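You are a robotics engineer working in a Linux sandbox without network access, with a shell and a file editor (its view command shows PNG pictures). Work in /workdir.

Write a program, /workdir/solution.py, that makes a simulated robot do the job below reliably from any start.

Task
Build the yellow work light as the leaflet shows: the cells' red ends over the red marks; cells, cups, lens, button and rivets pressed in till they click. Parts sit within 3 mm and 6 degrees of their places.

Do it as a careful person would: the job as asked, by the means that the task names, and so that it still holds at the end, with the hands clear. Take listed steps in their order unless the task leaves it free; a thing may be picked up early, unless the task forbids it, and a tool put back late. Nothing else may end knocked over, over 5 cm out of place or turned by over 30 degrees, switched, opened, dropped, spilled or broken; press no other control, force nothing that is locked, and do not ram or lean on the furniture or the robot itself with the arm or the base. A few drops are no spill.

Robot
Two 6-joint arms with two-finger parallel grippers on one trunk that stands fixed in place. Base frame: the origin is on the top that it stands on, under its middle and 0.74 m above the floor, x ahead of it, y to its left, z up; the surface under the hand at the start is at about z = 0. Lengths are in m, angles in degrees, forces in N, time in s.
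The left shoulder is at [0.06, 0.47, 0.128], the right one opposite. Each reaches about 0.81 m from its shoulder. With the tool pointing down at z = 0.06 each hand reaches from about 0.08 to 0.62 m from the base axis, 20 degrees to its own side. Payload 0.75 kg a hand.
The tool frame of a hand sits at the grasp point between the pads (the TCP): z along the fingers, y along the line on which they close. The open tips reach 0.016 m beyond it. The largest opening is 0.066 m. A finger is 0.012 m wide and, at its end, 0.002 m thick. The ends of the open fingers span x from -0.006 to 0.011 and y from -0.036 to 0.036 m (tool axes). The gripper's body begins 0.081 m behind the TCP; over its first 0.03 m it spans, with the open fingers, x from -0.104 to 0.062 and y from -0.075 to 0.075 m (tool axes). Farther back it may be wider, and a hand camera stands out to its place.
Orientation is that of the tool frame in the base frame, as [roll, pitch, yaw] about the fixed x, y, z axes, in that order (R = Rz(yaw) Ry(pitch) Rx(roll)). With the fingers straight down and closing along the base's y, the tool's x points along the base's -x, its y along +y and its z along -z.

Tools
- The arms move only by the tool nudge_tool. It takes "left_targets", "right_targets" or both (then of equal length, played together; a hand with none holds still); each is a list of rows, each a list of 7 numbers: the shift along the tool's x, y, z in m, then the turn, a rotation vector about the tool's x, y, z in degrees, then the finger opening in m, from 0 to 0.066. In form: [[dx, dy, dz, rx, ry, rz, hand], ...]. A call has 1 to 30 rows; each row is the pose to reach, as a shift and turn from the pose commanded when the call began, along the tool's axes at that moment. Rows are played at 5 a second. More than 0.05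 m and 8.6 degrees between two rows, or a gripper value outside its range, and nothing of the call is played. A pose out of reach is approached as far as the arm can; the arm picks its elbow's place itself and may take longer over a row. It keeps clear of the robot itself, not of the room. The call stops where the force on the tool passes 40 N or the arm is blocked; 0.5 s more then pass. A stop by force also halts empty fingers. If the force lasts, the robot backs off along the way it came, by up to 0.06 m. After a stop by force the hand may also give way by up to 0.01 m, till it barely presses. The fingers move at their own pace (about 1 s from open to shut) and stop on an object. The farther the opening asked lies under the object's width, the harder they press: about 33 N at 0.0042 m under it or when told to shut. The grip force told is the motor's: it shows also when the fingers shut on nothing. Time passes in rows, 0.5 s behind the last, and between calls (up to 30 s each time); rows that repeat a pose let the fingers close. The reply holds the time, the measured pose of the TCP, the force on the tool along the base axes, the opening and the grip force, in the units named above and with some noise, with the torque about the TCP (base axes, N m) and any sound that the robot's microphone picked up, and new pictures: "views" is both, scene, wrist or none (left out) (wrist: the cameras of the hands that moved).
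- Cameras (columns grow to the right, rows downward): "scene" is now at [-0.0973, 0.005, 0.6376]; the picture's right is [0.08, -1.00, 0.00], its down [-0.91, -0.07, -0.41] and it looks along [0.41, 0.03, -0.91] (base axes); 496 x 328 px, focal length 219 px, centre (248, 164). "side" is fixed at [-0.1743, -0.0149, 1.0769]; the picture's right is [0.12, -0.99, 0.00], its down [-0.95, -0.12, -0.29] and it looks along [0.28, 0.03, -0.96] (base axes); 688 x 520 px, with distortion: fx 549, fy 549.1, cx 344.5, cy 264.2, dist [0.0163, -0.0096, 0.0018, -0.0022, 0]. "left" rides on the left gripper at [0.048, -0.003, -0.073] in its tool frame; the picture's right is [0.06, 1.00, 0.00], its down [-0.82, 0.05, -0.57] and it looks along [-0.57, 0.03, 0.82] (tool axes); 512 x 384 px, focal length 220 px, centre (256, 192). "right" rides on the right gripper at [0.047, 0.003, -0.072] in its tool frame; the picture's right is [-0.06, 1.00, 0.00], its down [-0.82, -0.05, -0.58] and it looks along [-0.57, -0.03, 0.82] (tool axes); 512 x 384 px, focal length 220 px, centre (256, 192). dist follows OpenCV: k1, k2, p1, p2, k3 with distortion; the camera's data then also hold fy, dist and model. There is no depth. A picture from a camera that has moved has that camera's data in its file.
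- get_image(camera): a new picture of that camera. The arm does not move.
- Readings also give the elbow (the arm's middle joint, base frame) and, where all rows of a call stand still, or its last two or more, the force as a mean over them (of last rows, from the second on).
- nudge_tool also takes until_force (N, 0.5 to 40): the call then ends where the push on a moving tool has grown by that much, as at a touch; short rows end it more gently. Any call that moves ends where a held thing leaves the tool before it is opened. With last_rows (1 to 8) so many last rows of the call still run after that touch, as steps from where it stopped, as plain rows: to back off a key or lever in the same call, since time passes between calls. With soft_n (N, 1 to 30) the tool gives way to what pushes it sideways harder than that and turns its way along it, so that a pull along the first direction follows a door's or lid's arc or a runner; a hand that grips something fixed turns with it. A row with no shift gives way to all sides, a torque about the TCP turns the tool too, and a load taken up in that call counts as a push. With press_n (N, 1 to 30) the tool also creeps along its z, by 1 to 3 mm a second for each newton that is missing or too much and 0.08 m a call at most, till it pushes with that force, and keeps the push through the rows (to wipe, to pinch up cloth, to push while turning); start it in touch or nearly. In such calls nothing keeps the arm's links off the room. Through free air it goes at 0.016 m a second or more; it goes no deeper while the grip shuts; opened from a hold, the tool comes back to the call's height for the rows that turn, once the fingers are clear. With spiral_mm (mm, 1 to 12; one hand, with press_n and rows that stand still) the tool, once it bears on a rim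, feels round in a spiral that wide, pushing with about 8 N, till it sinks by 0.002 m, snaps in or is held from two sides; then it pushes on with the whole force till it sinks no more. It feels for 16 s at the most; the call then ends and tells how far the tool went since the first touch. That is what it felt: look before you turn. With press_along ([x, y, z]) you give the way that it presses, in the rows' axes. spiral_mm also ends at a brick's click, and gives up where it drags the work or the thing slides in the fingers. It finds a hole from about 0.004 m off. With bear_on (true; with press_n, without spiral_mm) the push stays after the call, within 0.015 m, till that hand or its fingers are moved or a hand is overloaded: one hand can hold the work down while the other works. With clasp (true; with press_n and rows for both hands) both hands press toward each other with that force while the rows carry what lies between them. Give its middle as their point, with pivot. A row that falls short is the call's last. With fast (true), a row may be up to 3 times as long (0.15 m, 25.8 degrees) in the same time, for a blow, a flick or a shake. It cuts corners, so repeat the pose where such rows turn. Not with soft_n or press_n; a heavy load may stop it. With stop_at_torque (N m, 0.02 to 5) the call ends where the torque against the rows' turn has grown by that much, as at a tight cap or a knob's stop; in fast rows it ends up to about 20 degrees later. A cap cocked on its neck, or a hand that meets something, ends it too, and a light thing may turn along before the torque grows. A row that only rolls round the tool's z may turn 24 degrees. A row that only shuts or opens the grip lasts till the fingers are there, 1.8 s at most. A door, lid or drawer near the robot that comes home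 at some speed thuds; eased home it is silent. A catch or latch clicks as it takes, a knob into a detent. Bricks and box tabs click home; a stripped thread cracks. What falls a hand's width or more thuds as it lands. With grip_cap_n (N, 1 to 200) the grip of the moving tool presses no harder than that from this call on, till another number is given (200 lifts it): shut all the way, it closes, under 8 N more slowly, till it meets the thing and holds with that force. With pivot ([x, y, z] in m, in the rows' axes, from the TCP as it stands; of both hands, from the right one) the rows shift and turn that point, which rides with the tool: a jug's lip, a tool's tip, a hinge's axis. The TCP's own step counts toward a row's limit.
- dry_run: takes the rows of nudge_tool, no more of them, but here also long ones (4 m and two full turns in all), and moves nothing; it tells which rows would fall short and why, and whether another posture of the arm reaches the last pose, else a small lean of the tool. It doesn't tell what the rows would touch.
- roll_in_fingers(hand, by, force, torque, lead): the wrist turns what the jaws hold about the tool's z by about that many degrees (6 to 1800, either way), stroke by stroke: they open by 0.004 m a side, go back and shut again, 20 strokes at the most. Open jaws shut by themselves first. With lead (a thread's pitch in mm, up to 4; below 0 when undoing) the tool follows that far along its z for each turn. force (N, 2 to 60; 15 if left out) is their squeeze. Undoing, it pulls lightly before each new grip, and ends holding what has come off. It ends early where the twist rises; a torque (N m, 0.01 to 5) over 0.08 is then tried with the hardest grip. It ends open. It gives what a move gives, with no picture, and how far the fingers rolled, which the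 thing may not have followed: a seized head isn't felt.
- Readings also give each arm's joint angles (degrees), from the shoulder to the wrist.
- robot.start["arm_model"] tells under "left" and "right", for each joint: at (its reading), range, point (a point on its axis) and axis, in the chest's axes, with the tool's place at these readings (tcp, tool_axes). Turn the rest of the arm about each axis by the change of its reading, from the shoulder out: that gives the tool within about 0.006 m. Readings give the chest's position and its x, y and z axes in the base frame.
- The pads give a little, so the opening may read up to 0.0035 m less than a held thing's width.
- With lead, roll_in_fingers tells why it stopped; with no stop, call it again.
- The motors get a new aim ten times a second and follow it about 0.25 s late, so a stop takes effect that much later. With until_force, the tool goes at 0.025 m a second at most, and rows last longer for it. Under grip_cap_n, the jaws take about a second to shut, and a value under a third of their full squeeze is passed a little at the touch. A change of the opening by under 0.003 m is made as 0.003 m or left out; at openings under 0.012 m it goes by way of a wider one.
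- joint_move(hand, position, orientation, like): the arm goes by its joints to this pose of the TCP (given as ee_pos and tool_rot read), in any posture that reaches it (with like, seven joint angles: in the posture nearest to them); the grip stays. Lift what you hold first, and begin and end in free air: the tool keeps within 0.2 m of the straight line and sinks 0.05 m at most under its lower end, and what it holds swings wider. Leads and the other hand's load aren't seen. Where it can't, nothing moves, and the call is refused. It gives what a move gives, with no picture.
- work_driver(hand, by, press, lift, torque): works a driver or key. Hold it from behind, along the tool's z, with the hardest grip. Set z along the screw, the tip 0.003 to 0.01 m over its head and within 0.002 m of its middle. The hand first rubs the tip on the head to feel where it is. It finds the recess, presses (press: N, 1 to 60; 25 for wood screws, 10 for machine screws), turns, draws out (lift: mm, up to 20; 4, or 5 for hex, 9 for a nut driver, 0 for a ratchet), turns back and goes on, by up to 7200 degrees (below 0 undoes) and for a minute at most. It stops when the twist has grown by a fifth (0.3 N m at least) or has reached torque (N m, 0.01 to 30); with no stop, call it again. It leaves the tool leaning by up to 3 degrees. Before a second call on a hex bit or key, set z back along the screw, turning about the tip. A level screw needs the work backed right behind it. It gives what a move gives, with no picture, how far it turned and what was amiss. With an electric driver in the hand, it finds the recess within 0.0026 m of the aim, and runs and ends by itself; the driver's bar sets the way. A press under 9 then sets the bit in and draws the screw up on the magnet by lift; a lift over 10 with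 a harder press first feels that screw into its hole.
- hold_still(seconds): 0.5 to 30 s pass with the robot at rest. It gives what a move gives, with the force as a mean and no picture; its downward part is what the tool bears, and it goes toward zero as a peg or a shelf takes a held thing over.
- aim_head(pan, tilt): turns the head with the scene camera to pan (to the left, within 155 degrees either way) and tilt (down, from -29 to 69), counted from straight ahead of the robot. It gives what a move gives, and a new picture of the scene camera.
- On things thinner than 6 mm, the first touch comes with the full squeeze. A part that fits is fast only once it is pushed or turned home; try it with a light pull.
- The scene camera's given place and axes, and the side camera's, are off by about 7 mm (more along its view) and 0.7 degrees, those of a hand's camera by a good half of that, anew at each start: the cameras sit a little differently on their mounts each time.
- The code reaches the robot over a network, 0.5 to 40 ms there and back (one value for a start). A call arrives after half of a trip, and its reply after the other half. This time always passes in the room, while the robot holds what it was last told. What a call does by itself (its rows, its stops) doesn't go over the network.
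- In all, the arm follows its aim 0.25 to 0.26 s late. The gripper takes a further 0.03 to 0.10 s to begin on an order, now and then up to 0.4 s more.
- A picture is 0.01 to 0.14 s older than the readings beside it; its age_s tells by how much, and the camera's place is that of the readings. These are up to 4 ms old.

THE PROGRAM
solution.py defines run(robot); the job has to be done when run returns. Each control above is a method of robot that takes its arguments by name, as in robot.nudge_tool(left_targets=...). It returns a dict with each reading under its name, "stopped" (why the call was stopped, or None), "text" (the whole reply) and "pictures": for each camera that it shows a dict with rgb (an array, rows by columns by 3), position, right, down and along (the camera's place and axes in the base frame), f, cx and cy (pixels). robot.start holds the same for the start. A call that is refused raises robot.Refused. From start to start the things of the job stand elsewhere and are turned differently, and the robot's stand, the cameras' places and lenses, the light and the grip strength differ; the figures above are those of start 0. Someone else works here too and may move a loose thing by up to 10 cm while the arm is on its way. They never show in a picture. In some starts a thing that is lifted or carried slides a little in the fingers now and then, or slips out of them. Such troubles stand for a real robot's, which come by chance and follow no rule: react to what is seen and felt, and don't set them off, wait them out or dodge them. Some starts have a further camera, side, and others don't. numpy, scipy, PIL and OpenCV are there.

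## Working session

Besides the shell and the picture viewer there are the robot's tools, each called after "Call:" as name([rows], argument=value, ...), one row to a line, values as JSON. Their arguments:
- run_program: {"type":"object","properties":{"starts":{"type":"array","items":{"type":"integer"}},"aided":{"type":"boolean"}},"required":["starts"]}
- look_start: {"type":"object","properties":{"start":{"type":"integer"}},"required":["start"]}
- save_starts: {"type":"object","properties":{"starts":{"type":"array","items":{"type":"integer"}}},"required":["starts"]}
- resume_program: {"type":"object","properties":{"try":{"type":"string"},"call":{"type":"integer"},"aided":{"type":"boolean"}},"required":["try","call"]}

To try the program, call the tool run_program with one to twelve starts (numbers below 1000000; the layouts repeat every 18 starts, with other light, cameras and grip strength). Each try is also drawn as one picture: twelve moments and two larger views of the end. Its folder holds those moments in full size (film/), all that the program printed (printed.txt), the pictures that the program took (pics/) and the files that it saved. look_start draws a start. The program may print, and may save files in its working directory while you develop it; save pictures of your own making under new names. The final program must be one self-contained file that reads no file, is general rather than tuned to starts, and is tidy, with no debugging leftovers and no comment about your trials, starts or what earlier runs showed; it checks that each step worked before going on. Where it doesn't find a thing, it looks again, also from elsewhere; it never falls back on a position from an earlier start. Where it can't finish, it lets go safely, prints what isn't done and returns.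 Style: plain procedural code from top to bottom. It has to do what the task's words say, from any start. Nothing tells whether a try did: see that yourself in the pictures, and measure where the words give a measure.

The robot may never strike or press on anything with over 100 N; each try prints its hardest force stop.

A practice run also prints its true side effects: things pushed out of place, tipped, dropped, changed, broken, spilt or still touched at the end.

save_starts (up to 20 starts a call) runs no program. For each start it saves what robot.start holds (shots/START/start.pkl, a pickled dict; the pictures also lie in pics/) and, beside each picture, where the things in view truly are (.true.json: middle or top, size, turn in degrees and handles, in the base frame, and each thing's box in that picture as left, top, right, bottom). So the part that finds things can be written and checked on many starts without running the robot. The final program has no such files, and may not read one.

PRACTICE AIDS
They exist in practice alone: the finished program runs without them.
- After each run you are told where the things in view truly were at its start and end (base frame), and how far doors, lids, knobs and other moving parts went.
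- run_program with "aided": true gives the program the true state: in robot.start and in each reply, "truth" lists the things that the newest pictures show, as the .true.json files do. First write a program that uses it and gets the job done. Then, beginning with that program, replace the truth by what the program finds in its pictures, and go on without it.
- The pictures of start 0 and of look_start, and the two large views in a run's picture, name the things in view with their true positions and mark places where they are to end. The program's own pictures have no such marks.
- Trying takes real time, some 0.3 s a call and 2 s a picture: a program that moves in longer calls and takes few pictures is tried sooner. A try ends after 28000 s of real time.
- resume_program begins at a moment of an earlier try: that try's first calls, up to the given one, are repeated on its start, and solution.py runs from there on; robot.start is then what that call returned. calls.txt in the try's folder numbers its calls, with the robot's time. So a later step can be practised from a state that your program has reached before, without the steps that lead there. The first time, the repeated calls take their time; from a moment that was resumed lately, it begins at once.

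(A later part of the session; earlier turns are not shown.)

View /workdir/v/a.png

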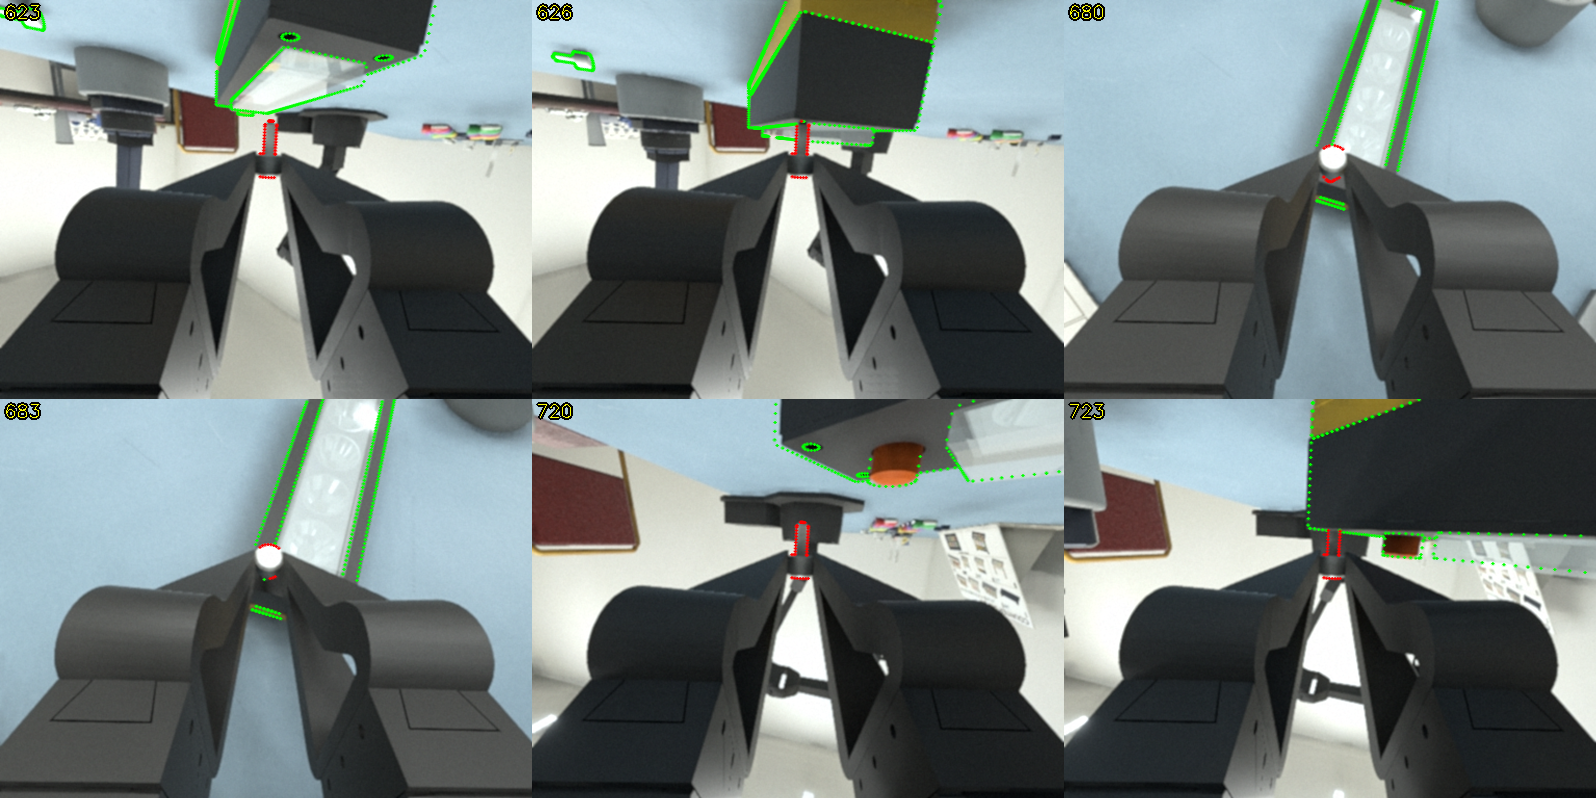

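```bash
cd /workdir && cat /tmp/m1.txt /tmp/m2.txt; ps aux | grep mock | head; wc -l src/*
```

```text
0 sim831 cpu62 [238. -36.  15.] views42 bacR1 views37 celL2 celL2 swiL1 strR3 cupR1 cupR1 cupR1 cupR1 froR2 lenL6 butL4 rivL6 rivR10 rivL3 [Trying again: the rivet cannot be gripped] rivL18 rivR15 rivL10 rivL9 [The work light is built.]
2 sim877 cpu59 [238. -36.  15.] views51 strL7 bacL2 views52 celL2 celL2 swiL1 strR1 cupL1 cupR1 cupR1 cupR2 froR1 lenL6 butL4 rivL2 rivL3 rivR12 rivL2 rivR15 rivL9 rivL9 [The work light is built.]
4 sim842 cpu21 [238. -36.  15.] views55 bacL4 views52 celL2 celL3 swiL1 strR1 cupR1 cupL1 cupL1 cupR1 froR1 lenL6 butL5 rivL3 rivL2 rivR10 rivR13 rivL9 rivL9 [The work light is built.]
6 sim816 cpu28 [238.  36. 165.] views37 bacL1 views37 celL1 celL3 swiL1 strR1 cupR1 cupR1 cupL1 cupR1 froR1 lenL7 butL5 rivL15 rivL2 rivR14 rivL3 rivL9 rivL16 [The work light is built.]
8 sim784 cpu18 [238.  36. -15.] views51 bacR2 views52 celL2 celL3 swiR1 strR5 cupR1 cupR1 cupR1 cupL3 froR2 lenR6 butL4 rivL14 rivL10 rivL12 rivL3 rivR10 [The work light is built.]
10 sim811 cpu17 [238. -36.  15.] views41 celR2 bacR1 views37 celL3 celR3 swiL3 strR1 cupR1 cupR1 cupR1 cupR1 froR1 lenL6 butL5 rivR14 rivL3 rivR13 rivR11 rivL9 [The work light is built.]
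12 sim942 cpu41 [238. -36.  15.] views57 strL2 bacL3 views52 celL2 celL3 swiL2 strL1 cupR1 cupL1 cupL1 cupR3 froR1 lenL6 butL4 rivL3 rivR13 rivR2 rivR12 rivL4 rivL10 rivL3 rivL10 [The work light is built.]
14 sim792 cpu25 [238.  36. 165.] views54 bacL1 views37 celL2 celL2 swiR1 strL3 cupR1 cupR1 cupR1 cupR1 froR1 lenR6 butL5 rivL15 rivL2 rivR16 rivL9 rivL2 rivL11 [The work light is built.]
16 sim788 cpu19 [238.  36. -15.] views54 bacL1 views37 celL2 celL5 swiL1 strR1 cupR1 cupR1 cupR1 cupL1 froR1 lenR7 butL4 rivL13 rivL9 rivL9 rivR13 rivL10 [The work light is built.]
1 sim593 cpu179 [154.  60. -75.] views56 bacR2 views49 celL3 celL2 swiL5 strR2 cupR2 cupR1 cupR1 cupR1 froR1 lenL6 butR6 rivL10 [Trying again: the rivet cannot be gripped] [Trying again: the rivet cannot be gripped] [Trying again: the rivet cannot be gripped] [Trying again: the rivet cannot be gripped] [Trying again: the rivet cannot be gripped] [Trying again: the rivet cannot be gripped] [Trying again: the rivet cannot be gripped] [Not done: rivet, rivet, rivet]
3 sim885 cpu20 [238. -36.  15.] views55 cupL2 bacL3 views52 celL2 celL2 swiL2 strR2 cupL1 cupR1 cupL1 cupL1 froR2 lenR6 butR5 rivL2 rivR13 rivL4 rivR15 rivL10 rivR13 [The work light is built.]
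5 sim725 cpu14 [ 226.  -24. -150.] views49 bacL1 views50 celL2 celL2 swiL9 strR1 cupR0 cupR0 cupR1 cupR3 froR1 lenL6 butL4 rivL10 rivL12 rivL9 rivR12 [The work light is built.]
7 sim883 cpu22 [250. 156. 165.] views55 bacL1 views5 celL2 celL3 swiL3 strR2 strL2 cupL0 cupL0 cupL1 cupL1 froR2 froL1 lenL6 butL5 rivL17 rivL2 rivL14 rivL4 rivL11 rivR9 [The work light is built.]
9 sim771 cpu25 [186. -89. -84.] views55 views25 celL3 celL3 swiR4 strR1 cupR0 cupR0 cupR1 cupR1 froR2 lenL5 butR5 rivR6 rivL9 rivR2 rivL10 rivR9 rivL9 [The work light is built.]
11 sim878 cpu21 [250.  24. -15.] views41 cupR2 rivR3 bacR2 views48 celL2 celL3 swiL1 strR1 cupR1 cupR1 cupL1 cupR1 froR1 lenL6 butL4 rivL13 rivL10 rivL2 rivL10 rivR3 rivR10 [The work light is built.]
13 sim625 cpu18 [238.  36. -15.] views51 lenL3 bacL2 views37 celL10 celL3 swiL1 strR1 cupR1 cupL1 cupR4 cupR1 froR1 lenL6 butL4 rivL13 [Trying again: no clear way] [Trying again: no clear way] [Trying again: no clear way] [Trying again: no clear way] [Trying again: no clear way] [Trying again: no clear way] [Trying again: no clear way] [Not done: rivet, rivet, rivet]
15 sim906 cpu43 [226. -24.  30.] views43 cupL2 bacL1 views50 celL4 celL2 swiR4 strR1 cupR2 cupR1 cupL1 cupR0 froR1 lenR6 butL5 rivL5 rivL3 rivR13 [Trying again: no clear way] rivR16 rivR10 rivL3 rivL10 rivL16 [The work light is built.]
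17 sim755 cpu15 [ 226.  -24. -150.] views51 bacR1 views40 celL7 celL3 swiL1 strR1 cupR0 cupR0 cupL1 cupR1 froR1 lenL5 butL7 rivL10 rivL9 rivL14 rivR11 [The work light is built.]
agent     5420  0.0  0.0   4320  2684 ?        S    14:20   0:00 grep mock
   66 src/10_geom.py
   75 src/20_shapes.py
   58 src/25_parts.py
   49 src/27_job.py
  228 src/30_vision.py
   45 src/35_fingers.py
  137 src/40_arms.py
   84 src/45_room.py
  154 src/47_moves.py
  183 src/50_survey.py
  248 src/60_look.py
  131 src/70_plan.py
  328 src/80_work.py
   21 src/90_run.py
 1807 total
```

```bash
cd /workdir && cat src/10_geom* src/20_shapes* src/25_parts* src/27_job*
```

```text
from functools import cache
from itertools import chain, islice

import cv2
import numpy as np
from scipy.optimize import least_squares
from scipy.spatial.transform import Rotation

# Lengths are in mm and angles in degrees, except where they meet the robot's own calls.
# A pose is a 4 x 4 matrix; a step is a shift and a rotation vector in a pose's own axes.

RAD = np.pi / 180


def shift(x=0.0, y=0.0, z=0.0):
    pose = np.eye(4)
    pose[:3, 3] = x, y, z
    return pose


def turn(x=0.0, y=0.0, z=0.0):
    pose = np.eye(4)
    pose[:3, :3] = cv2.Rodrigues(np.array([x, y, z], float) * RAD)[0]
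    return pose


def inv(pose):
    back = np.eye(4)
    back[:3, :3] = pose[:3, :3].T
    back[:3, 3] = -pose[:3, :3].T @ pose[:3, 3]
    return back


def apply(pose, points):
    return np.asarray(points, float) @ pose[:3, :3].T + pose[:3, 3]


def stepped(pose, step):
    return pose @ shift(*step[:3]) @ turn(*step[3:])


def step_between(a, b):
    between = inv(a) @ b
    return np.r_[between[:3, 3], Rotation.from_matrix(between[:3, :3]).as_rotvec(degrees=True)]


def flat(x, y, yaw, z=0.0):
    return shift(x, y, z) @ turn(z=yaw)


def heading(vector):
    return np.arctan2(vector[1], vector[0]) / RAD


def wrap(angle):
    return (angle + 180) % 360 - 180


def unit(vectors):
    return vectors / np.maximum(np.linalg.norm(vectors, axis=-1, keepdims=True), 1e-9)


def ramp(values, low, high):
    return np.clip((values - low) / (high - low), 0, 1)


# ---------------------------------------------------------------------------------------------
# The parts' shapes, as boxes and upright cones
# ---------------------------------------------------------------------------------------------

# Each surface's colour beside the mat's: the middle and spread of the logarithms of its
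# brightness, of red over blue, and of green over both.
COLOURS = {
    "mat": ((-0.25, 0.01, 0.0), (0.33, 0.06, 0.035)),
    "yellow": ((-0.25, 1.35, 0.38), (0.45, 0.45, 0.16)),
    "bore": ((-1.45, 2.1, 0.62), (0.4, 0.55, 0.25)),
    "red": ((-0.6, 1.1, -0.36), (0.4, 0.4, 0.15)),
    "orange": ((-0.5, 1.55, 0.0), (0.4, 0.4, 0.12)),
    "green": ((-0.45, -0.1, 0.38), (0.45, 0.2, 0.15)),
    "board": ((-0.7, -0.15, 0.3), (0.4, 0.2, 0.13)),
    "white": ((0.22, 0.22, -0.01), (0.25, 0.08, 0.04)),
    "grey": ((0.0, 0.2, 0.0), (0.25, 0.07, 0.04)),
    "black": ((-0.9, 0.18, -0.01), (0.35, 0.1, 0.05)),
    "hole": ((-1.8, 0.12, 0.0), (0.45, 0.2, 0.08)),
    "blue": ((-0.3, -0.4, -0.07), (0.3, 0.2, 0.06)),
    "lens": ((0.2, 0.12, 0.0), (0.15, 0.06, 0.04)),
    "chrome": ((0.0, 0.2, 0.0), (0.7, 0.08, 0.04)),
    "amber": ((0.08, 0.8, 0.23), (0.25, 0.3, 0.12)),
}
SURFACES = list(COLOURS)


def box(x0, x1, y0, y1, z0, z1, surface, edges=True):
    return "box", (min(x0, x1), min(y0, y1), z0, max(x0, x1), max(y0, y1), z1), surface, edges


def cone(x, y, z0, z1, r0, r1, surface, edges=True):
    return "cone", (x, y, z0, z1, r0, r1), surface, edges


def spot(x, y, z, radius, surface):
    return cone(x, y, z, z + 0.02, radius, radius, surface)


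def along_line(a, b, spacing):
    a, b = np.array(a, float), np.array(b, float)
    count = max(1, int(np.linalg.norm(b - a) / spacing))
    points = a + np.outer((np.arange(count) + 0.5) / count, b - a)
    return np.c_[points, np.tile(unit(b - a), (count, 1))]


def shape(solids, spacing):
    """Gathers solids into arrays, with points and directions along their sharp edges."""
    edges = []
    for kind, size, _, _ in (solid for solid in solids if solid[3]):
        if kind == "box":
            x0, y0, z0, x1, y1, z1 = size
            ring = [(x0, y0), (x1, y0), (x1, y1), (x0, y1)]
            for a, b in zip(ring, ring[1:] + ring[:1]):
                edges.append(along_line((*a, z1), (*b, z1), spacing))
                if z1 - z0 > 0.3:
                    edges += [along_line((*a, z0), (*b, z0), spacing), along_line((*a, z0), (*a, z1), spacing)]
        else:
            x, y, z0, z1, r0, r1 = size
            for z, r in [(z1, r1), (z0, r0)][:1 + (z1 - z0 > 0.3)]:
                a = np.linspace(0, 2 * np.pi, max(14, int(2 * np.pi * r / spacing)), endpoint=False)
                edges.append(np.c_[x + r * np.cos(a), y + r * np.sin(a), z + 0 * a, -np.sin(a), np.cos(a), 0 * a])
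    boxes, cones = ([solid for solid in solids if solid[0] == kind] for kind in ("box", "cone"))
    edges = np.vstack(edges)
    return {
        "boxes": np.array([solid[1] for solid in boxes], np.float32).reshape(-1, 6),
        "cones": np.array([solid[1] for solid in cones], float).reshape(-1, 6),
        "low": np.min([size[:3] if kind == "box" else (size[0] - max(size[4:]), size[1] - max(size[4:]), size[2])
                       for kind, size, _, _ in solids], axis=0),
        "high": np.max([size[3:] if kind == "box" else (size[0] + max(size[4:]), size[1] + max(size[4:]), size[3])
                        for kind, size, _, _ in solids], axis=0),
        "flanks": [solid[1] for solid in cones if solid[3] and solid[1][3] - solid[1][2] > 2],
        "surfaces": np.array([SURFACES.index(solid[2]) for solid in boxes + cones]),
        "edges": edges,
        "spacing": spacing,
    }


SIDES = (-1, 1)
CORNERS = [(96 * i, 19 * j) for i in SIDES for j in SIDES]
LAMPS = (-51, -17, 17, 51)


def back_solids():
    solids = [box(-105, 105, -28, 28, 0, 3.2, "yellow")]
    for side in SIDES:
        solids += [box(-105, 105, 25 * side, 28 * side, 0, 13.7, "yellow"),
                   box(102 * side, 105 * side, -28, 28, 0, 13.7, "yellow"),
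                   box(64, 84, 11.5 * side, 18.5 * side, 3, 20.5, "yellow")]
        solids += [cone(x, 17 * side, 3, 24.5, 4, 4, "yellow") for x in (-83, 49)]
        solids += [box(x - 2, x + 2, 9.3 * side, 12 * side, 3, 14, "yellow", False) for x in (-83, -35, -10, 38)]
        for x in (-41.6, 31.2):
            solids += [box(x - a, x + a, 18 * side - b, 18 * side + b, 3, 3.24, "white", False) for a, b in ((4, 1), (1, 4))]
    for x, y in CORNERS:
        solids += [cone(x, y, 3, 42.3, 5.1, 5.1, "yellow"), cone(x, y, 42.3, 44.3, 5.1, 4.4, "yellow"), spot(x, y, 44.3, 3.1, "bore")]
    solids += [cone(x, 17, 24.5, 31.4, 2.5, 2.5, "yellow") for x in (-83, 49)]
    solids += [box(x, x + 21, -24.5, 24.5, 3.2, 3.22, "red") for x in (-47, 26)]
    solids += [box(x, x + 2.2, -7, 7, 3, 18, "red", False) for x in (-26, 47)]
    solids += [box(x, x + 3, -7, 7, 3, 18, "yellow", False) for x in (-95, -22)]
    return solids


def strip_solids():
    solids = [box(-72, 72, -24, 24, 8, 8.8, "white"), box(-56, 56, 19, 23, 8.8, 8.82, "blue")]
    solids += [spot(66 * side, 17, 8.8, 2.9, "black") for side in SIDES]
    for x in LAMPS:
        solids += [cone(x, 0, 8.8, 12.3, 5, 4, "white", False), spot(x, 0, 12.35, 2.5, "amber")]
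    return solids


def stand_solids():
    solids = [box(-90, 90, -40, 40, 0, 6, "grey")]
    for side in SIDES:
        for x in (30, 70):
            solids += [cone(x, 21.3 * side, 6, 21, 7.3, 7.3, "grey"), spot(x, 21.3 * side, 21, 2.8, "hole")]
        solids += [box(x - 1.5, x + 1.5, 22.5 * side, 25.5 * side, 6, 11, "grey", False) for x in (-80.5, -58, -30.5, -8)]
    return solids


SOLIDS = {
    "stand": stand_solids(),
    "back": back_solids(),
    "cell": [cone(0, 0, -32.5, 21.3, 9, 9, "green"), cone(0, 0, 21.3, 32.5, 9, 9, "red")],
    "switch": [box(-14, 14, -20, 20, 0, 2, "board"), box(-8, 8, -8, 8, 2, 18, "black"), cone(0, 0, 18, 23.2, 3, 3, "white")]
    + [box(8 * side, 12.4 * side, -5, 5, 2, 4, "chrome", False) for side in SIDES],
    "strip": strip_solids(),
    "cup": [cone(0, 0, 0, 7, 7, 15, "mat", False), cone(0, 0, 7, 15.9, 15, 15, "mat", False), spot(0, 0, 16, 15, "chrome")],
    "front": [box(-105, 105, -28, 28, 0, 34, "black"), box(-86, 52, -16, 16, 34, 34.02, "hole"), spot(74, 0, 34, 8.5, "hole")]
    + [spot(x, y, 34, 2.8, "hole") for x, y in CORNERS],
    "lens": [box(-70.8, 70.8, -17.7, 17.7, 3, 11, "lens")],
    "button": [cone(0, 0, 0, 17, 8, 8, "orange")],
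    "rivet": [cone(0, 0, 0, 1.5, 0.8, 2.5, "white"), cone(0, 0, 1.5, 14, 2.5, 2.5, "white"), cone(0, 0, 14, 23, 6.1, 6.1, "white")],
}
SHAPES = {kind: shape(solids, 1.2 if kind in ("switch", "cup", "button", "rivet") else 2.5) for kind, solids in SOLIDS.items()}


# How each part is gripped as it lies: its width, the height at which the pads bear, the height of
# the fingertips, the places along it, and the step between the ways round.
GRIPS = {kind: dict(zip(("width", "contact", "low", "alongs", "spin"), grip)) for kind, grip in {
    "back": (56, 10, 4, (0, -20, 20, -40, 40), 180),
    "cell": (18, 9, 4, (0, -6, 6, -12, 12), 180),
    "switch": (16, 13, 7, (0,), 90),
    "strip": (48, 8, 3, (0, -18, 18, -36, 36), 180),
    "cup": (30, 13, 7.5, (0,), 15),
    "front": (56, 27, 19, (0, -20, 20, -40, 40), 180),
    "lens": (36, 8.5, 5.8, (-38, -26, -12, 0, 20), 180),
    "button": (16, 14, 10.5, (0,), 15),
    "rivet": (12.2, 6.1, 1.8, (0,), 180),
}.items()}

# How each part goes in. The heights over its seat: where it first meets its guides, where it is
# surely between them, and down to which the fingers take it. Then the step between equal ways
# round, and whether it clicks.
FITS = {kind: dict(zip(("entry", "snug", "release", "spin", "clicks"), fit)) for kind, fit in {
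    "cell": (14.3, 9, 0, 360, True),
    "switch": (3.7, 1.8, 0, 180, False),
    "strip": (6.5, 2, 0, 360, False),
    "cup": (3.5, 2, 0, 15, True),
    "front": (30.6, 2.5, 0, 360, False),
    "lens": (3, 2, 0, 180, True),
    "button": (8, 5, 0, 15, True),
    "rivet": (14, 8, 4, 15, True),
}.items()}

# The leaflet's steps, with each part's seat in the axes of the light's back.
STEPS = ([("cell", shift(x, 0, 13) @ turn(y=90)) for x in (-59, 14)]
         + [("switch", shift(74, 0, 21.8)), ("strip", shift(-17, 0, 18.7))]
         + [("cup", shift(x - 17, 0, 27.5)) for x in LAMPS]
         + [("front", shift(0, 0, 13.7)), ("lens", shift(-17, 0, 44.7)), ("button", shift(74, 0, 40))]
         + [("rivet", shift(x, y, 33.7)) for x, y in CORNERS])


class Trouble(Exception):
    """A step did not go as it should."""


def lying(kind):
    """A part's pose as it lies on the table, from level axes under the place where it is gripped."""
    return {"cell": shift(z=9) @ turn(y=90), "rivet": shift(18.5, 0, 6.1) @ turn(y=-90)}.get(kind, np.eye(4))


def footing(thing):
    return thing["pose"] @ inv(lying(thing["kind"]))
```

```bash
cd /workdir && cat src/30_vision* src/35_fingers* src/40_arms*
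```

```text
# ---------------------------------------------------------------------------------------------
# Fitting shapes to pictures
# ---------------------------------------------------------------------------------------------

def colour_features(rgb):
    """Brightness and two colour ratios of every pixel, counted from the blue mat's."""
    r, g, b = np.log(rgb + 8).transpose(2, 0, 1)
    features = np.dstack([(r + g + b) / 3, r - b, g - (r + b) / 2])
    some = features[::4, ::4].reshape(-1, 3)
    light = some[(some[:, 0] > np.percentile(some[:, 0], 90) - 0.9) & (abs(some[:, 2]) < 0.15)]
    some = light if len(light) > 50 else some
    mat = np.percentile(some, 8, axis=0)
    for _ in range(3):
        mat = np.median(some[np.argsort(abs(some[:, 1] - mat[1]))[:max(20, (abs(some[:, 1] - mat[1]) < 0.07).sum())]], axis=0)
    return features - mat


def make_view(picture, pose):
    rgb = cv2.GaussianBlur(np.asarray(picture["rgb"], np.float32), (0, 0), 0.7)
    return {
        "rgb": rgb,
        "features": colour_features(rgb),
        "pose": pose,
        "f": picture["f"],
        "centre": np.array([picture["cx"], picture["cy"]]) - 0.5,
        "open": np.ones(rgb.shape[:2], np.float32),
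        "maps": {},
    }


def project(view, points):
    """Pixels of points given in the camera's axes."""
    return view["centre"] + view["f"] * points[..., :2] / np.maximum(points[..., 2:], 1.0)


def rays(view, pixels):
    pixels = np.asarray(pixels, float)
    return np.concatenate([(pixels - view["centre"]) / view["f"], np.ones(pixels.shape[:-1] + (1,))], axis=-1)


def sample(image, pixels):
    spots = np.ascontiguousarray(pixels, np.float32).reshape(len(pixels), -1, 2)
    return cv2.remap(image, spots, None, cv2.INTER_LINEAR).reshape(pixels.shape[:-1] + image.shape[2:])


def likeness(view, surface):
    if surface not in view["maps"]:
        middle, spread = np.float32(COLOURS[SURFACES[surface]])
        off = (view["features"] - middle) / spread
        view["maps"][surface] = (1 + np.einsum("ijk,ijk->ij", off, off) / 6) ** -4.5
    return view["maps"][surface]


def glitter(view):
    """Chrome has no colour of its own; it shows as a patch full of small edges."""
    slope = np.hypot(*np.gradient(view["features"][..., 0]))
    grain = np.percentile(slope, 35)
    busy = ramp(slope, 3 * grain + 0.01, 5 * grain + 0.035)
    return cv2.morphologyEx(np.float32(busy), cv2.MORPH_CLOSE, cv2.getStructuringElement(cv2.MORPH_ELLIPSE, (9, 9)))


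def share(view, inner, outer):
    """For each pixel, how surely it shows the surface `inner` rather than `outer` or a stranger."""
    if (inner, outer) not in view["maps"]:
        own = likeness(view, inner)
        own = own / (own + likeness(view, outer) + 0.004)
        view["maps"][inner, outer] = (own + glitter(view)) / 2 if SURFACES[inner] == "chrome" else own
    return view["maps"][inner, outer]


def cast(solid, origin, directions):
    """Where rays first meet a shape: their lengths and the surfaces that they meet."""
    d = np.where(abs(directions) < 1e-9, 1e-9, directions)
    boxes, slow = solid["boxes"], np.float32(1 / d)
    enter, leave = np.float32(0), np.float32(np.inf)
    for axis in range(3):
        a = np.float32(boxes[:, axis] - origin[axis]) * slow[:, axis, None]
        b = np.float32(boxes[:, axis + 3] - origin[axis]) * slow[:, axis, None]
        enter, leave = np.maximum(enter, np.minimum(a, b)), np.minimum(leave, np.maximum(a, b))
    x, y, z0, z1, r0, r1 = solid["cones"].T
    dx, dy, dz = d[:, :1], d[:, 1:2], d[:, 2:]
    x, y, slope = origin[0] - x, origin[1] - y, (r1 - r0) / (z1 - z0)
    r = r0 + slope * (origin[2] - z0)
    a, b, c = dx * dx + dy * dy - (slope * dz) ** 2, x * dx + y * dy - r * slope * dz, x * x + y * y - r * r
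    low, high = (z0 - origin[2]) / dz, (z1 - origin[2]) / dz
    first, last = np.minimum(low, high), np.maximum(low, high)
    with np.errstate(invalid="ignore", divide="ignore"):
        flank = (-b - np.sqrt(b * b - a * c)) / a
        flank = np.where((flank >= first) & (flank <= last), flank, np.inf)
    cones = np.where((a * first + 2 * b) * first + c <= 0, first, flank)
    lengths = np.c_[np.where(enter <= leave, enter, np.inf), np.where(cones > 0, cones, np.inf)]
    nearest = lengths.argmin(axis=1)
    return lengths[np.arange(len(d)), nearest], solid["surfaces"][nearest]


def render(view, bodies, pixels):
    """The depth, the surface and the body's number that the camera would see at these pixels."""
    directions = rays(view, pixels)
    depth, surface, owner = np.full(len(pixels), np.inf), np.zeros(len(pixels), int), np.full(len(pixels), -1)
    for number, (solid, pose) in enumerate(bodies):
        eye = inv(pose) @ view["pose"]
        lengths, surfaces = cast(solid, eye[:3, 3], directions @ eye[:3, :3].T)
        nearer = lengths < depth
        depth[nearer], surface[nearer], owner[nearer] = lengths[nearer], surfaces[nearer], number
    return depth, surface, owner


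def image_normals(view, seen, edges):
    pixels = project(view, apply(seen, edges[:, :3]))
    ahead = project(view, apply(seen, edges[:, :3] + 0.1 * edges[:, 3:])) - pixels
    return pixels, unit(ahead)[:, ::-1] * (1, -1), np.linalg.norm(ahead, axis=1) * 10


def outline(view, solid, pose, others=()):
    """The shape's visible edges between two surfaces; each one's normal leads from `inner` to `outer`."""
    if "inner" in solid:
        return solid
    seen = inv(view["pose"]) @ pose
    eye = inv(seen)[:3, 3]
    edges = [solid["edges"]]
    for x, y, z0, z1, r0, r1 in solid["flanks"]:
        radius, distance = r0 + (r1 - r0) * (eye[2] - z0) / (z1 - z0), np.hypot(eye[0] - x, eye[1] - y)
        for side in (-1, 1) if distance > abs(radius) + 0.5 else ():
            a = np.arctan2(eye[1] - y, eye[0] - x) + side * np.arccos(radius / distance)
            ends = [(x + r * np.cos(a), y + r * np.sin(a), z) for r, z in ((r0, z0), (r1, z1))]
            edges.append(along_line(*ends, solid["spacing"]))
    edges = np.vstack(edges)
    pixels, normals, stretch = image_normals(view, seen, edges)
    depth = apply(seen, edges[:, :3])[:, 2]
    keep = (depth > 20) & (sample(view["open"], pixels) > 0.99)
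    edges, pixels, normals, stretch, depth = (a[keep] for a in (edges, pixels, normals, stretch, depth)) if keep.any() else (
        a[:1] for a in (edges, pixels, normals, stretch, depth))
    bodies = [(solid, pose), *others]
    (near_a, face_a, own_a), (near_b, face_b, own_b) = (render(view, bodies, pixels + s * normals) for s in (-0.25, 0.25))
    flip = (own_a != 0) | ((own_b == 0) & (face_a == 0))
    edges[flip, 3:] *= -1
    normals[flip] *= -1
    inner, outer = np.where(flip, face_b, face_a), np.where(flip, face_a, face_b)
    keep = keep.any() & (inner != outer) & (np.maximum(near_a, near_b) > depth - 1.5) & ((own_a == 0) | (own_b == 0))
    edges, pixels, normals, stretch, inner, outer = (a[keep] for a in (edges, pixels, normals, stretch, inner, outer))
    wide = (render(view, bodies, pixels - 2 * normals)[1] == inner) & (render(view, bodies, pixels + 2 * normals)[1] == outer)
    weight = np.minimum(stretch * solid["spacing"] / 3, 1)
    return {"edges": edges[wide], "inner": inner[wide], "outer": outer[wide], "weight": weight[wide]}


def shares(view, lines, pixels):
    values = np.zeros(pixels.shape[:-1], np.float32)
    for inner, outer in set(zip(lines["inner"], lines["outer"])):
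        chosen = (lines["inner"] == inner) & (lines["outer"] == outer)
        values[chosen] = sample(share(view, inner, outer), pixels[chosen])
    return values


def find_edges(view, lines, pixels, normals, reach):
    """Looks along each normal for an edge of the right colours: its offset and how sure it is."""
    offsets = np.arange(-2 * round(reach) - 5, 2 * round(reach) + 6) / 2
    spots = pixels[:, None] + offsets[None, :, None] * normals[:, None]
    sideways = normals[:, None, ::-1] * (1, -1)
    profile = sum(sample(view["rgb"], spots + s * sideways) for s in (-1, 0, 1)) / 3
    slope = np.linalg.norm(profile[:, 2:] - profile[:, :-2], axis=2)[:, 3:-3]
    inside, clear = shares(view, lines, spots), sample(view["open"], spots)
    contrast = np.maximum(inside[:, :-10] - inside[:, 10:], 0) * clear[:, :-10] * clear[:, 10:]
    before, here, after = slope[:, :-2], slope[:, 1:-1], slope[:, 2:]
    sure = np.sqrt(contrast) * (here >= before) * (here > after) * here / (here + 6)
    best = (sure * (0.2 + here / (here.max(axis=1, keepdims=True) + 1e-6)) * np.exp(-(offsets[5:-5] / reach) ** 2)).argmax(axis=1)
    before, here, after, sure = (a[np.arange(len(best)), best] for a in (before, here, after, sure))
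    fraction = np.clip((after - before) / (2 * (2 * here - before - after) + 1e-6), -0.5, 0.5)
    return offsets[5:-5][best] + fraction / 2, sure


def edge_slopes(view, seen, points, normals):
    """How far each edge moves along its normal for a small step of the body."""
    at = apply(seen, points)
    pull = np.c_[normals, -(normals * at[:, :2]).sum(axis=1) / at[:, 2]] * view["f"] / at[:, 2:] @ seen[:3, :3]
    return np.c_[pull, np.cross(points, pull) * RAD]


def belief(pose, spread, axes=None):
    """A pose with its certainty, from the spreads of its six freedoms along `axes` (the base's if none)."""
    into = np.kron(np.eye(2), (pose if axes is None else inv(axes) @ pose)[:3, :3]) / np.array(spread, float)[:, None]
    return pose, into.T @ into


def refine(view, solid, pose, prior, others=(), reaches=(6, 4, 2.5, 2)):
    """Draws a shape's edges onto the picture's, held by a prior belief."""
    result = {"pose": pose, "score": 0.0, "count": 0.0, "certainty": np.zeros((6, 6))}
    for number, reach in enumerate(reaches):
        if number in (0, len(reaches) // 2):
            lines = outline(view, solid, pose, others)
        if len(lines["edges"]) < 6:
            return dict(result, score=0.0)
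        points, seen = lines["edges"][:, :3], inv(view["pose"]) @ pose
        pixels, normals, _ = image_normals(view, seen, lines["edges"])
        offsets, sure = find_edges(view, lines, pixels, normals, reach)
        found = pixels + offsets[:, None] * normals
        for scale in (reach / 2, reach / 3, reach / 4):
            seen = inv(view["pose"]) @ pose
            miss = ((found - project(view, apply(seen, points))) * normals).sum(axis=1)
            weight = lines["weight"] * sure / (1 + (miss / scale) ** 2) ** 2
            slopes = edge_slopes(view, seen, points, normals)
            certainty = slopes.T @ (slopes * weight[:, None])
            pose = stepped(pose, np.linalg.solve(certainty + prior[1], slopes.T @ (weight * miss)
                                                 + prior[1] @ step_between(pose, prior[0])))
        count = (lines["weight"] * np.minimum(2 * sure, 1) * np.exp(-(miss / 1.2) ** 2)).sum()
        result = {"pose": pose, "score": count / lines["weight"].sum(), "count": count, "certainty": certainty,
                  "lines": lines, "found": found, "normals": normals, "miss": miss, "weight": weight}
    return result


def slide(view, solid, pose, radius, others=()):
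    """Slides a shape's outline over the picture by up to `radius` pixels: the best match and its pose."""
    lines = outline(view, solid, pose, others)
    if len(lines["edges"]) < 6:
        return 0.0, pose
    lines = {key: value[::len(value) // 200 + 1] for key, value in lines.items()}
    pixels, normals, _ = image_normals(view, inv(view["pose"]) @ pose, lines["edges"])
    steps = np.arange(-(radius // 2), radius // 2 + 1) * 2.0
    grid = np.stack(np.meshgrid(steps, steps), axis=-1).reshape(-1, 2)
    spots = [np.float32(pixels + s * normals)[:, None] + np.float32(grid) for s in (-2, 2)]
    match = (shares(view, lines, spots[0]) - shares(view, lines, spots[1])) * sample(view["open"], spots[1])
    score = lines["weight"] @ match / (lines["weight"].sum() + 5) * (1 - 0.1 * (grid ** 2).sum(axis=1) / (radius + 1) ** 2)
    middle = pixels.mean(axis=0)
    old, new = (view["pose"][:3, :3] @ rays(view, p) for p in (middle, middle + grid[score.argmax()]))
    depth = apply(inv(view["pose"]) @ pose, lines["edges"][:, :3])[:, 2].mean()
    level = old[2] / new[2] if max(old[2], new[2]) < -0.4 else 1.0
    return score.max(), shift(*((new * level - old) * depth)) @ pose




# ---------------------------------------------------------------------------------------------
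# The fingers as a hand's camera sees them
# ---------------------------------------------------------------------------------------------

# Points of a finger in the tool's axes, with y counted outward from the finger's gripping face.
FINGER_EDGES = np.array([[(14.4, 13.7, -12.6), (8.8, 2.3, 14.5)], [(7.0, 0.0, 16.35), (0.0, 0.0, 16.2)],
                         [(-2.3, 0.2, 13.8), (-23.6, 6.1, -45.2)]])
FINGER_HULLS = (
    [(8.5, 0, 16.3), (8.5, 1.6, 16.1), (-1.5, 0, 16.1), (20, 25, -40), (20, 5, -40), (-28, 7, -57), (-28, 40, -57)],
    [(x, y, z) for x, z in ((20, -38), (24, -42), (25.5, -47), (25, -54), (17, -60)) for y in (7, 34)],
    [(x, y, z) for x, z in ((17, -60), (-28, -57), (-45, -75), (0, -70)) for y in (8, 60)],
)
TIP = shift(3.5, 0, 16)


def finger_points(points, side, opening):
    return np.asarray(points, float) * (1, side, 1) + (0, side * opening / 2, 0)


def finger_lines(opening):
    edges = np.vstack([along_line(*finger_points(ends, side, opening)[::-side], 1.5)
                       for side in (-1, 1) for ends in FINGER_EDGES])
    count = len(edges)
    return {"edges": edges, "inner": np.full(count, SURFACES.index("black")), "outer": np.zeros(count, int),
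            "weight": np.ones(count)}


def fit_mount(picture, nominal, opening):
    """Finds from the fingers' outline where the camera truly sits on its hand."""
    view, lines = make_view(picture, nominal), finger_lines(opening)
    prior = belief(np.eye(4), (6, 6, 6, 0.3, 0.3, 0.3))
    fits = [refine(view, lines, shift(x, y, z), prior, reaches=(14, 8, 5, 3, 2, 2))
            for x in (-7, 0, 7) for y in (-7, 0, 7) for z in (-7, 0, 7)]
    return inv(max(fits, key=lambda fit: fit["score"])["pose"]) @ nominal


def hide_fingers(view, mount, opening):
    hidden = np.zeros(view["open"].shape, np.uint8)
    for side in (-1, 1):
        for hull in FINGER_HULLS:
            pixels = project(view, apply(inv(mount), finger_points(hull, side, opening)))
            cv2.fillConvexPoly(hidden, cv2.convexHull(np.round(np.clip(pixels, -5000, 5000)).astype(np.int32)), 1)
    view["open"] = np.float32(1 - cv2.dilate(hidden, np.ones((5, 5), np.uint8)))


# ---------------------------------------------------------------------------------------------
# The arms
# ---------------------------------------------------------------------------------------------

SHOULDERS = {"left": np.array([60, 470, 128.1]), "right": np.array([60, -470, 128.1])}
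UPPER_ARM, ELBOW_OFFSET, FOREARM, WRIST_TO_TCP = 300.0, 59.55, 300.0, 199.8
LOWEST = np.array([-170, -98, 30, -170, 12, -172])
HIGHEST = np.array([170, 67, 174, 170, 123, 172])

# Friction holds a joint while its aim stays within SLACK of a point SAG beyond the joint's angle;
# the shoulder's share grows with the reach. A joint rests at the edge of that band after a RUN_UP.
# Under load it yields by GIVE degrees for each N m.
SLACK = np.array([0.14, 0.94, 0.37, 0.14, 0.15, 0.16])
SAG = np.array([0.0, -1.11, -0.44, 0.0, 0.0, 0.0])
RUN_UP = np.array([0.3, 0.7, 0.3, -0.6, -0.3, 0.5])
DOWNWARD = np.array([0, 1, 1, 0, -1, 0])
GIVE = 1 / np.array([3.0, 5.8, 6.0, 1.4, 1.4, 0.7])


def forward(hand, q):
    """The tool's pose for the angles of waist, shoulder, elbow, forearm, wrist and hand."""
    return (shift(*SHOULDERS[hand]) @ turn(z=q[0]) @ turn(y=q[1]) @ shift(ELBOW_OFFSET, 0, UPPER_ARM) @ turn(y=q[2])
            @ shift(z=FOREARM) @ turn(z=q[3]) @ turn(y=q[4]) @ turn(z=q[5]) @ shift(z=WRIST_TO_TCP))


def inverse(hand, pose):
    wrist = pose[:3, 3] - WRIST_TO_TCP * pose[:3, 2] - SHOULDERS[hand]
    upper, bend = np.hypot(UPPER_ARM, ELBOW_OFFSET), np.arctan2(ELBOW_OFFSET, UPPER_ARM)
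    knee = np.arccos(np.clip((wrist @ wrist - upper ** 2 - FOREARM ** 2) / (2 * upper * FOREARM), -1, 1))
    shoulder = (np.arctan2(np.hypot(*wrist[:2]), wrist[2]) - bend
                - np.arctan2(FOREARM * np.sin(knee), upper + FOREARM * np.cos(knee)))
    arm = np.array([heading(wrist), shoulder / RAD, (knee + bend) / RAD])
    rest = (turn(z=arm[0]) @ turn(y=arm[1] + arm[2])).T @ pose
    return np.r_[arm, heading(rest[:2, 2]), np.arccos(np.clip(rest[2, 2], -1, 1)) / RAD, heading(rest[2, :2] * (-1, 1))]


def joints_for(arm, pose):
    """The motors' angles that truly bring the tool to a pose."""
    return inverse(arm["hand"], pose) - arm["offsets"]


def lead(q, sides):
    """How far beyond these angles the aims must lie for joints that move to these sides to get there."""
    reach = UPPER_ARM * np.sin(q[1] * RAD) + ELBOW_OFFSET * np.cos(q[1] * RAD) + FOREARM * np.sin((q[1] + q[2]) * RAD)
    return (SAG + SLACK * sides) * (1, reach / 500, 1, 1, 1, 1)


def in_range(q, margin=0.0):
    return bool(np.all(q > LOWEST + margin) and np.all(q < HIGHEST - margin))


def suits(arm, pose, margin):
    """Whether an arm reaches a pose with some degrees to spare, without stretching past the mast."""
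    wrist = apply(pose, (0, 0, -WRIST_TO_TCP))
    return in_range(joints_for(arm, pose), margin) and (wrist[0] > 60 or wrist[1] * np.sign(SHOULDERS[arm["hand"]][1]) > 40)


def tool(arm):
    return forward(arm["hand"], arm["joints"] + arm["offsets"])


def read_pose(reply, hand):
    pose = shift(*np.array(reply[hand + "_ee_pos"]) * 1000)
    pose[:3, :3] = Rotation.from_euler("xyz", reply[hand + "_tool_rot"], degrees=True).as_matrix()
    return pose


def given_pose(picture):
    pose = shift(*np.array(picture["position"]) * 1000)
    pose[:3, :3] = Rotation.from_matrix(np.array([picture["right"], picture["down"], picture["along"]]).T).as_matrix()
    return pose


def call(job, control, **details):
    """Works one of the robot's controls and takes in its readings."""
    try:
        reply = getattr(job["robot"], control)(**details)
    except job["robot"].Refused as refusal:
        raise Trouble(refusal)
    take_readings(job, reply)
    return reply


def take_readings(job, reply):
    job["clicks"] += any(sound in str(reply.get("heard")) for sound in ("snap", "click"))
    for hand, arm in job["arms"].items():
        arm["joints"] = inverse(hand, read_pose(reply, hand))
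        arm["posture"] = reply[hand + "_joint angles"]
        arm["elbow"] = np.array(reply[hand + "_elbow"]) * 1000
        arm["opening"] = reply[hand + "_opening"] * 1000
        arm["force"] = np.array(reply.get(hand + "_mean force", reply[hand + "_force"]))


def rows_for(arm, aims):
    start = forward(arm["hand"], arm["aim"])
    steps = [step_between(start, forward(arm["hand"], aim)) for aim in aims]
    return {arm["hand"] + "_targets": [[*(step[:3] / 1000).tolist(), *step[3:].tolist(), arm["grip"] / 1000] for step in steps]}


def row_lengths(hand, way):
    """The steps along a way of joint angles, as shares of the longest row."""
    poses = [forward(hand, q) for q in way]
    steps = np.array([step_between(a, b) for a, b in zip(poses, poses[1:])])
    return np.maximum(np.linalg.norm(steps[:, :3], axis=1) / 44, np.linalg.norm(steps[:, 3:], axis=1) / 7.6)


def play(job, arm, aims, **options):
    """Sends the arm through aims for its joints, one to a row, till the last or till it is stopped."""
    way = [arm["aim"], *aims]
    aims = np.vstack([np.linspace(a, b, int(length / 1.08) + 2)[1:] for a, b, length in zip(way, aims, row_lengths(arm["hand"], way))])
    for part in np.array_split(aims, -(-len(aims) // 22)):
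        reply = call(job, "nudge_tool", **rows_for(arm, part), **options)
        arm["aim"] = part[-1]
        if reply["stopped"]:
            arm.update(aim=arm["joints"], adrift=True)
            break
    return reply


def reset_aim(job, arm):
    """Gives the motors a known aim, since all rows count from it."""
    pose = forward(arm["hand"], arm["joints"])
    arm.update(aim=arm["joints"], adrift=False)
    call(job, "joint_move", hand=arm["hand"], position=(pose[:3, 3] / 1000).tolist(), like=list(arm["posture"]),
         orientation=Rotation.from_matrix(pose[:3, :3]).as_euler("xyz", degrees=True).tolist())


def glide(hand, way, easing=0.4, pace=1.0):
    """Spaces rows along a way of joint angles, so that the arm starts and ends gently."""
    way = np.vstack([np.linspace(a, b, int(abs(b - a).max() / 4) + 2)[:-1] for a, b in zip(way, way[1:])] + [way[-1]])
    lengths = np.r_[0, np.cumsum(row_lengths(hand, way))]
    marks = [0.0]
    while len(marks) == 1 or marks[-1] < lengths[-1]:
        marks.append(marks[-1] + min(pace, 0.4 + marks[-1], easing * (lengths[-1] - marks[-1] + easing / 8)))
    return list(np.array([np.interp(marks[1:], lengths, joint) for joint in way.T]).T)
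```

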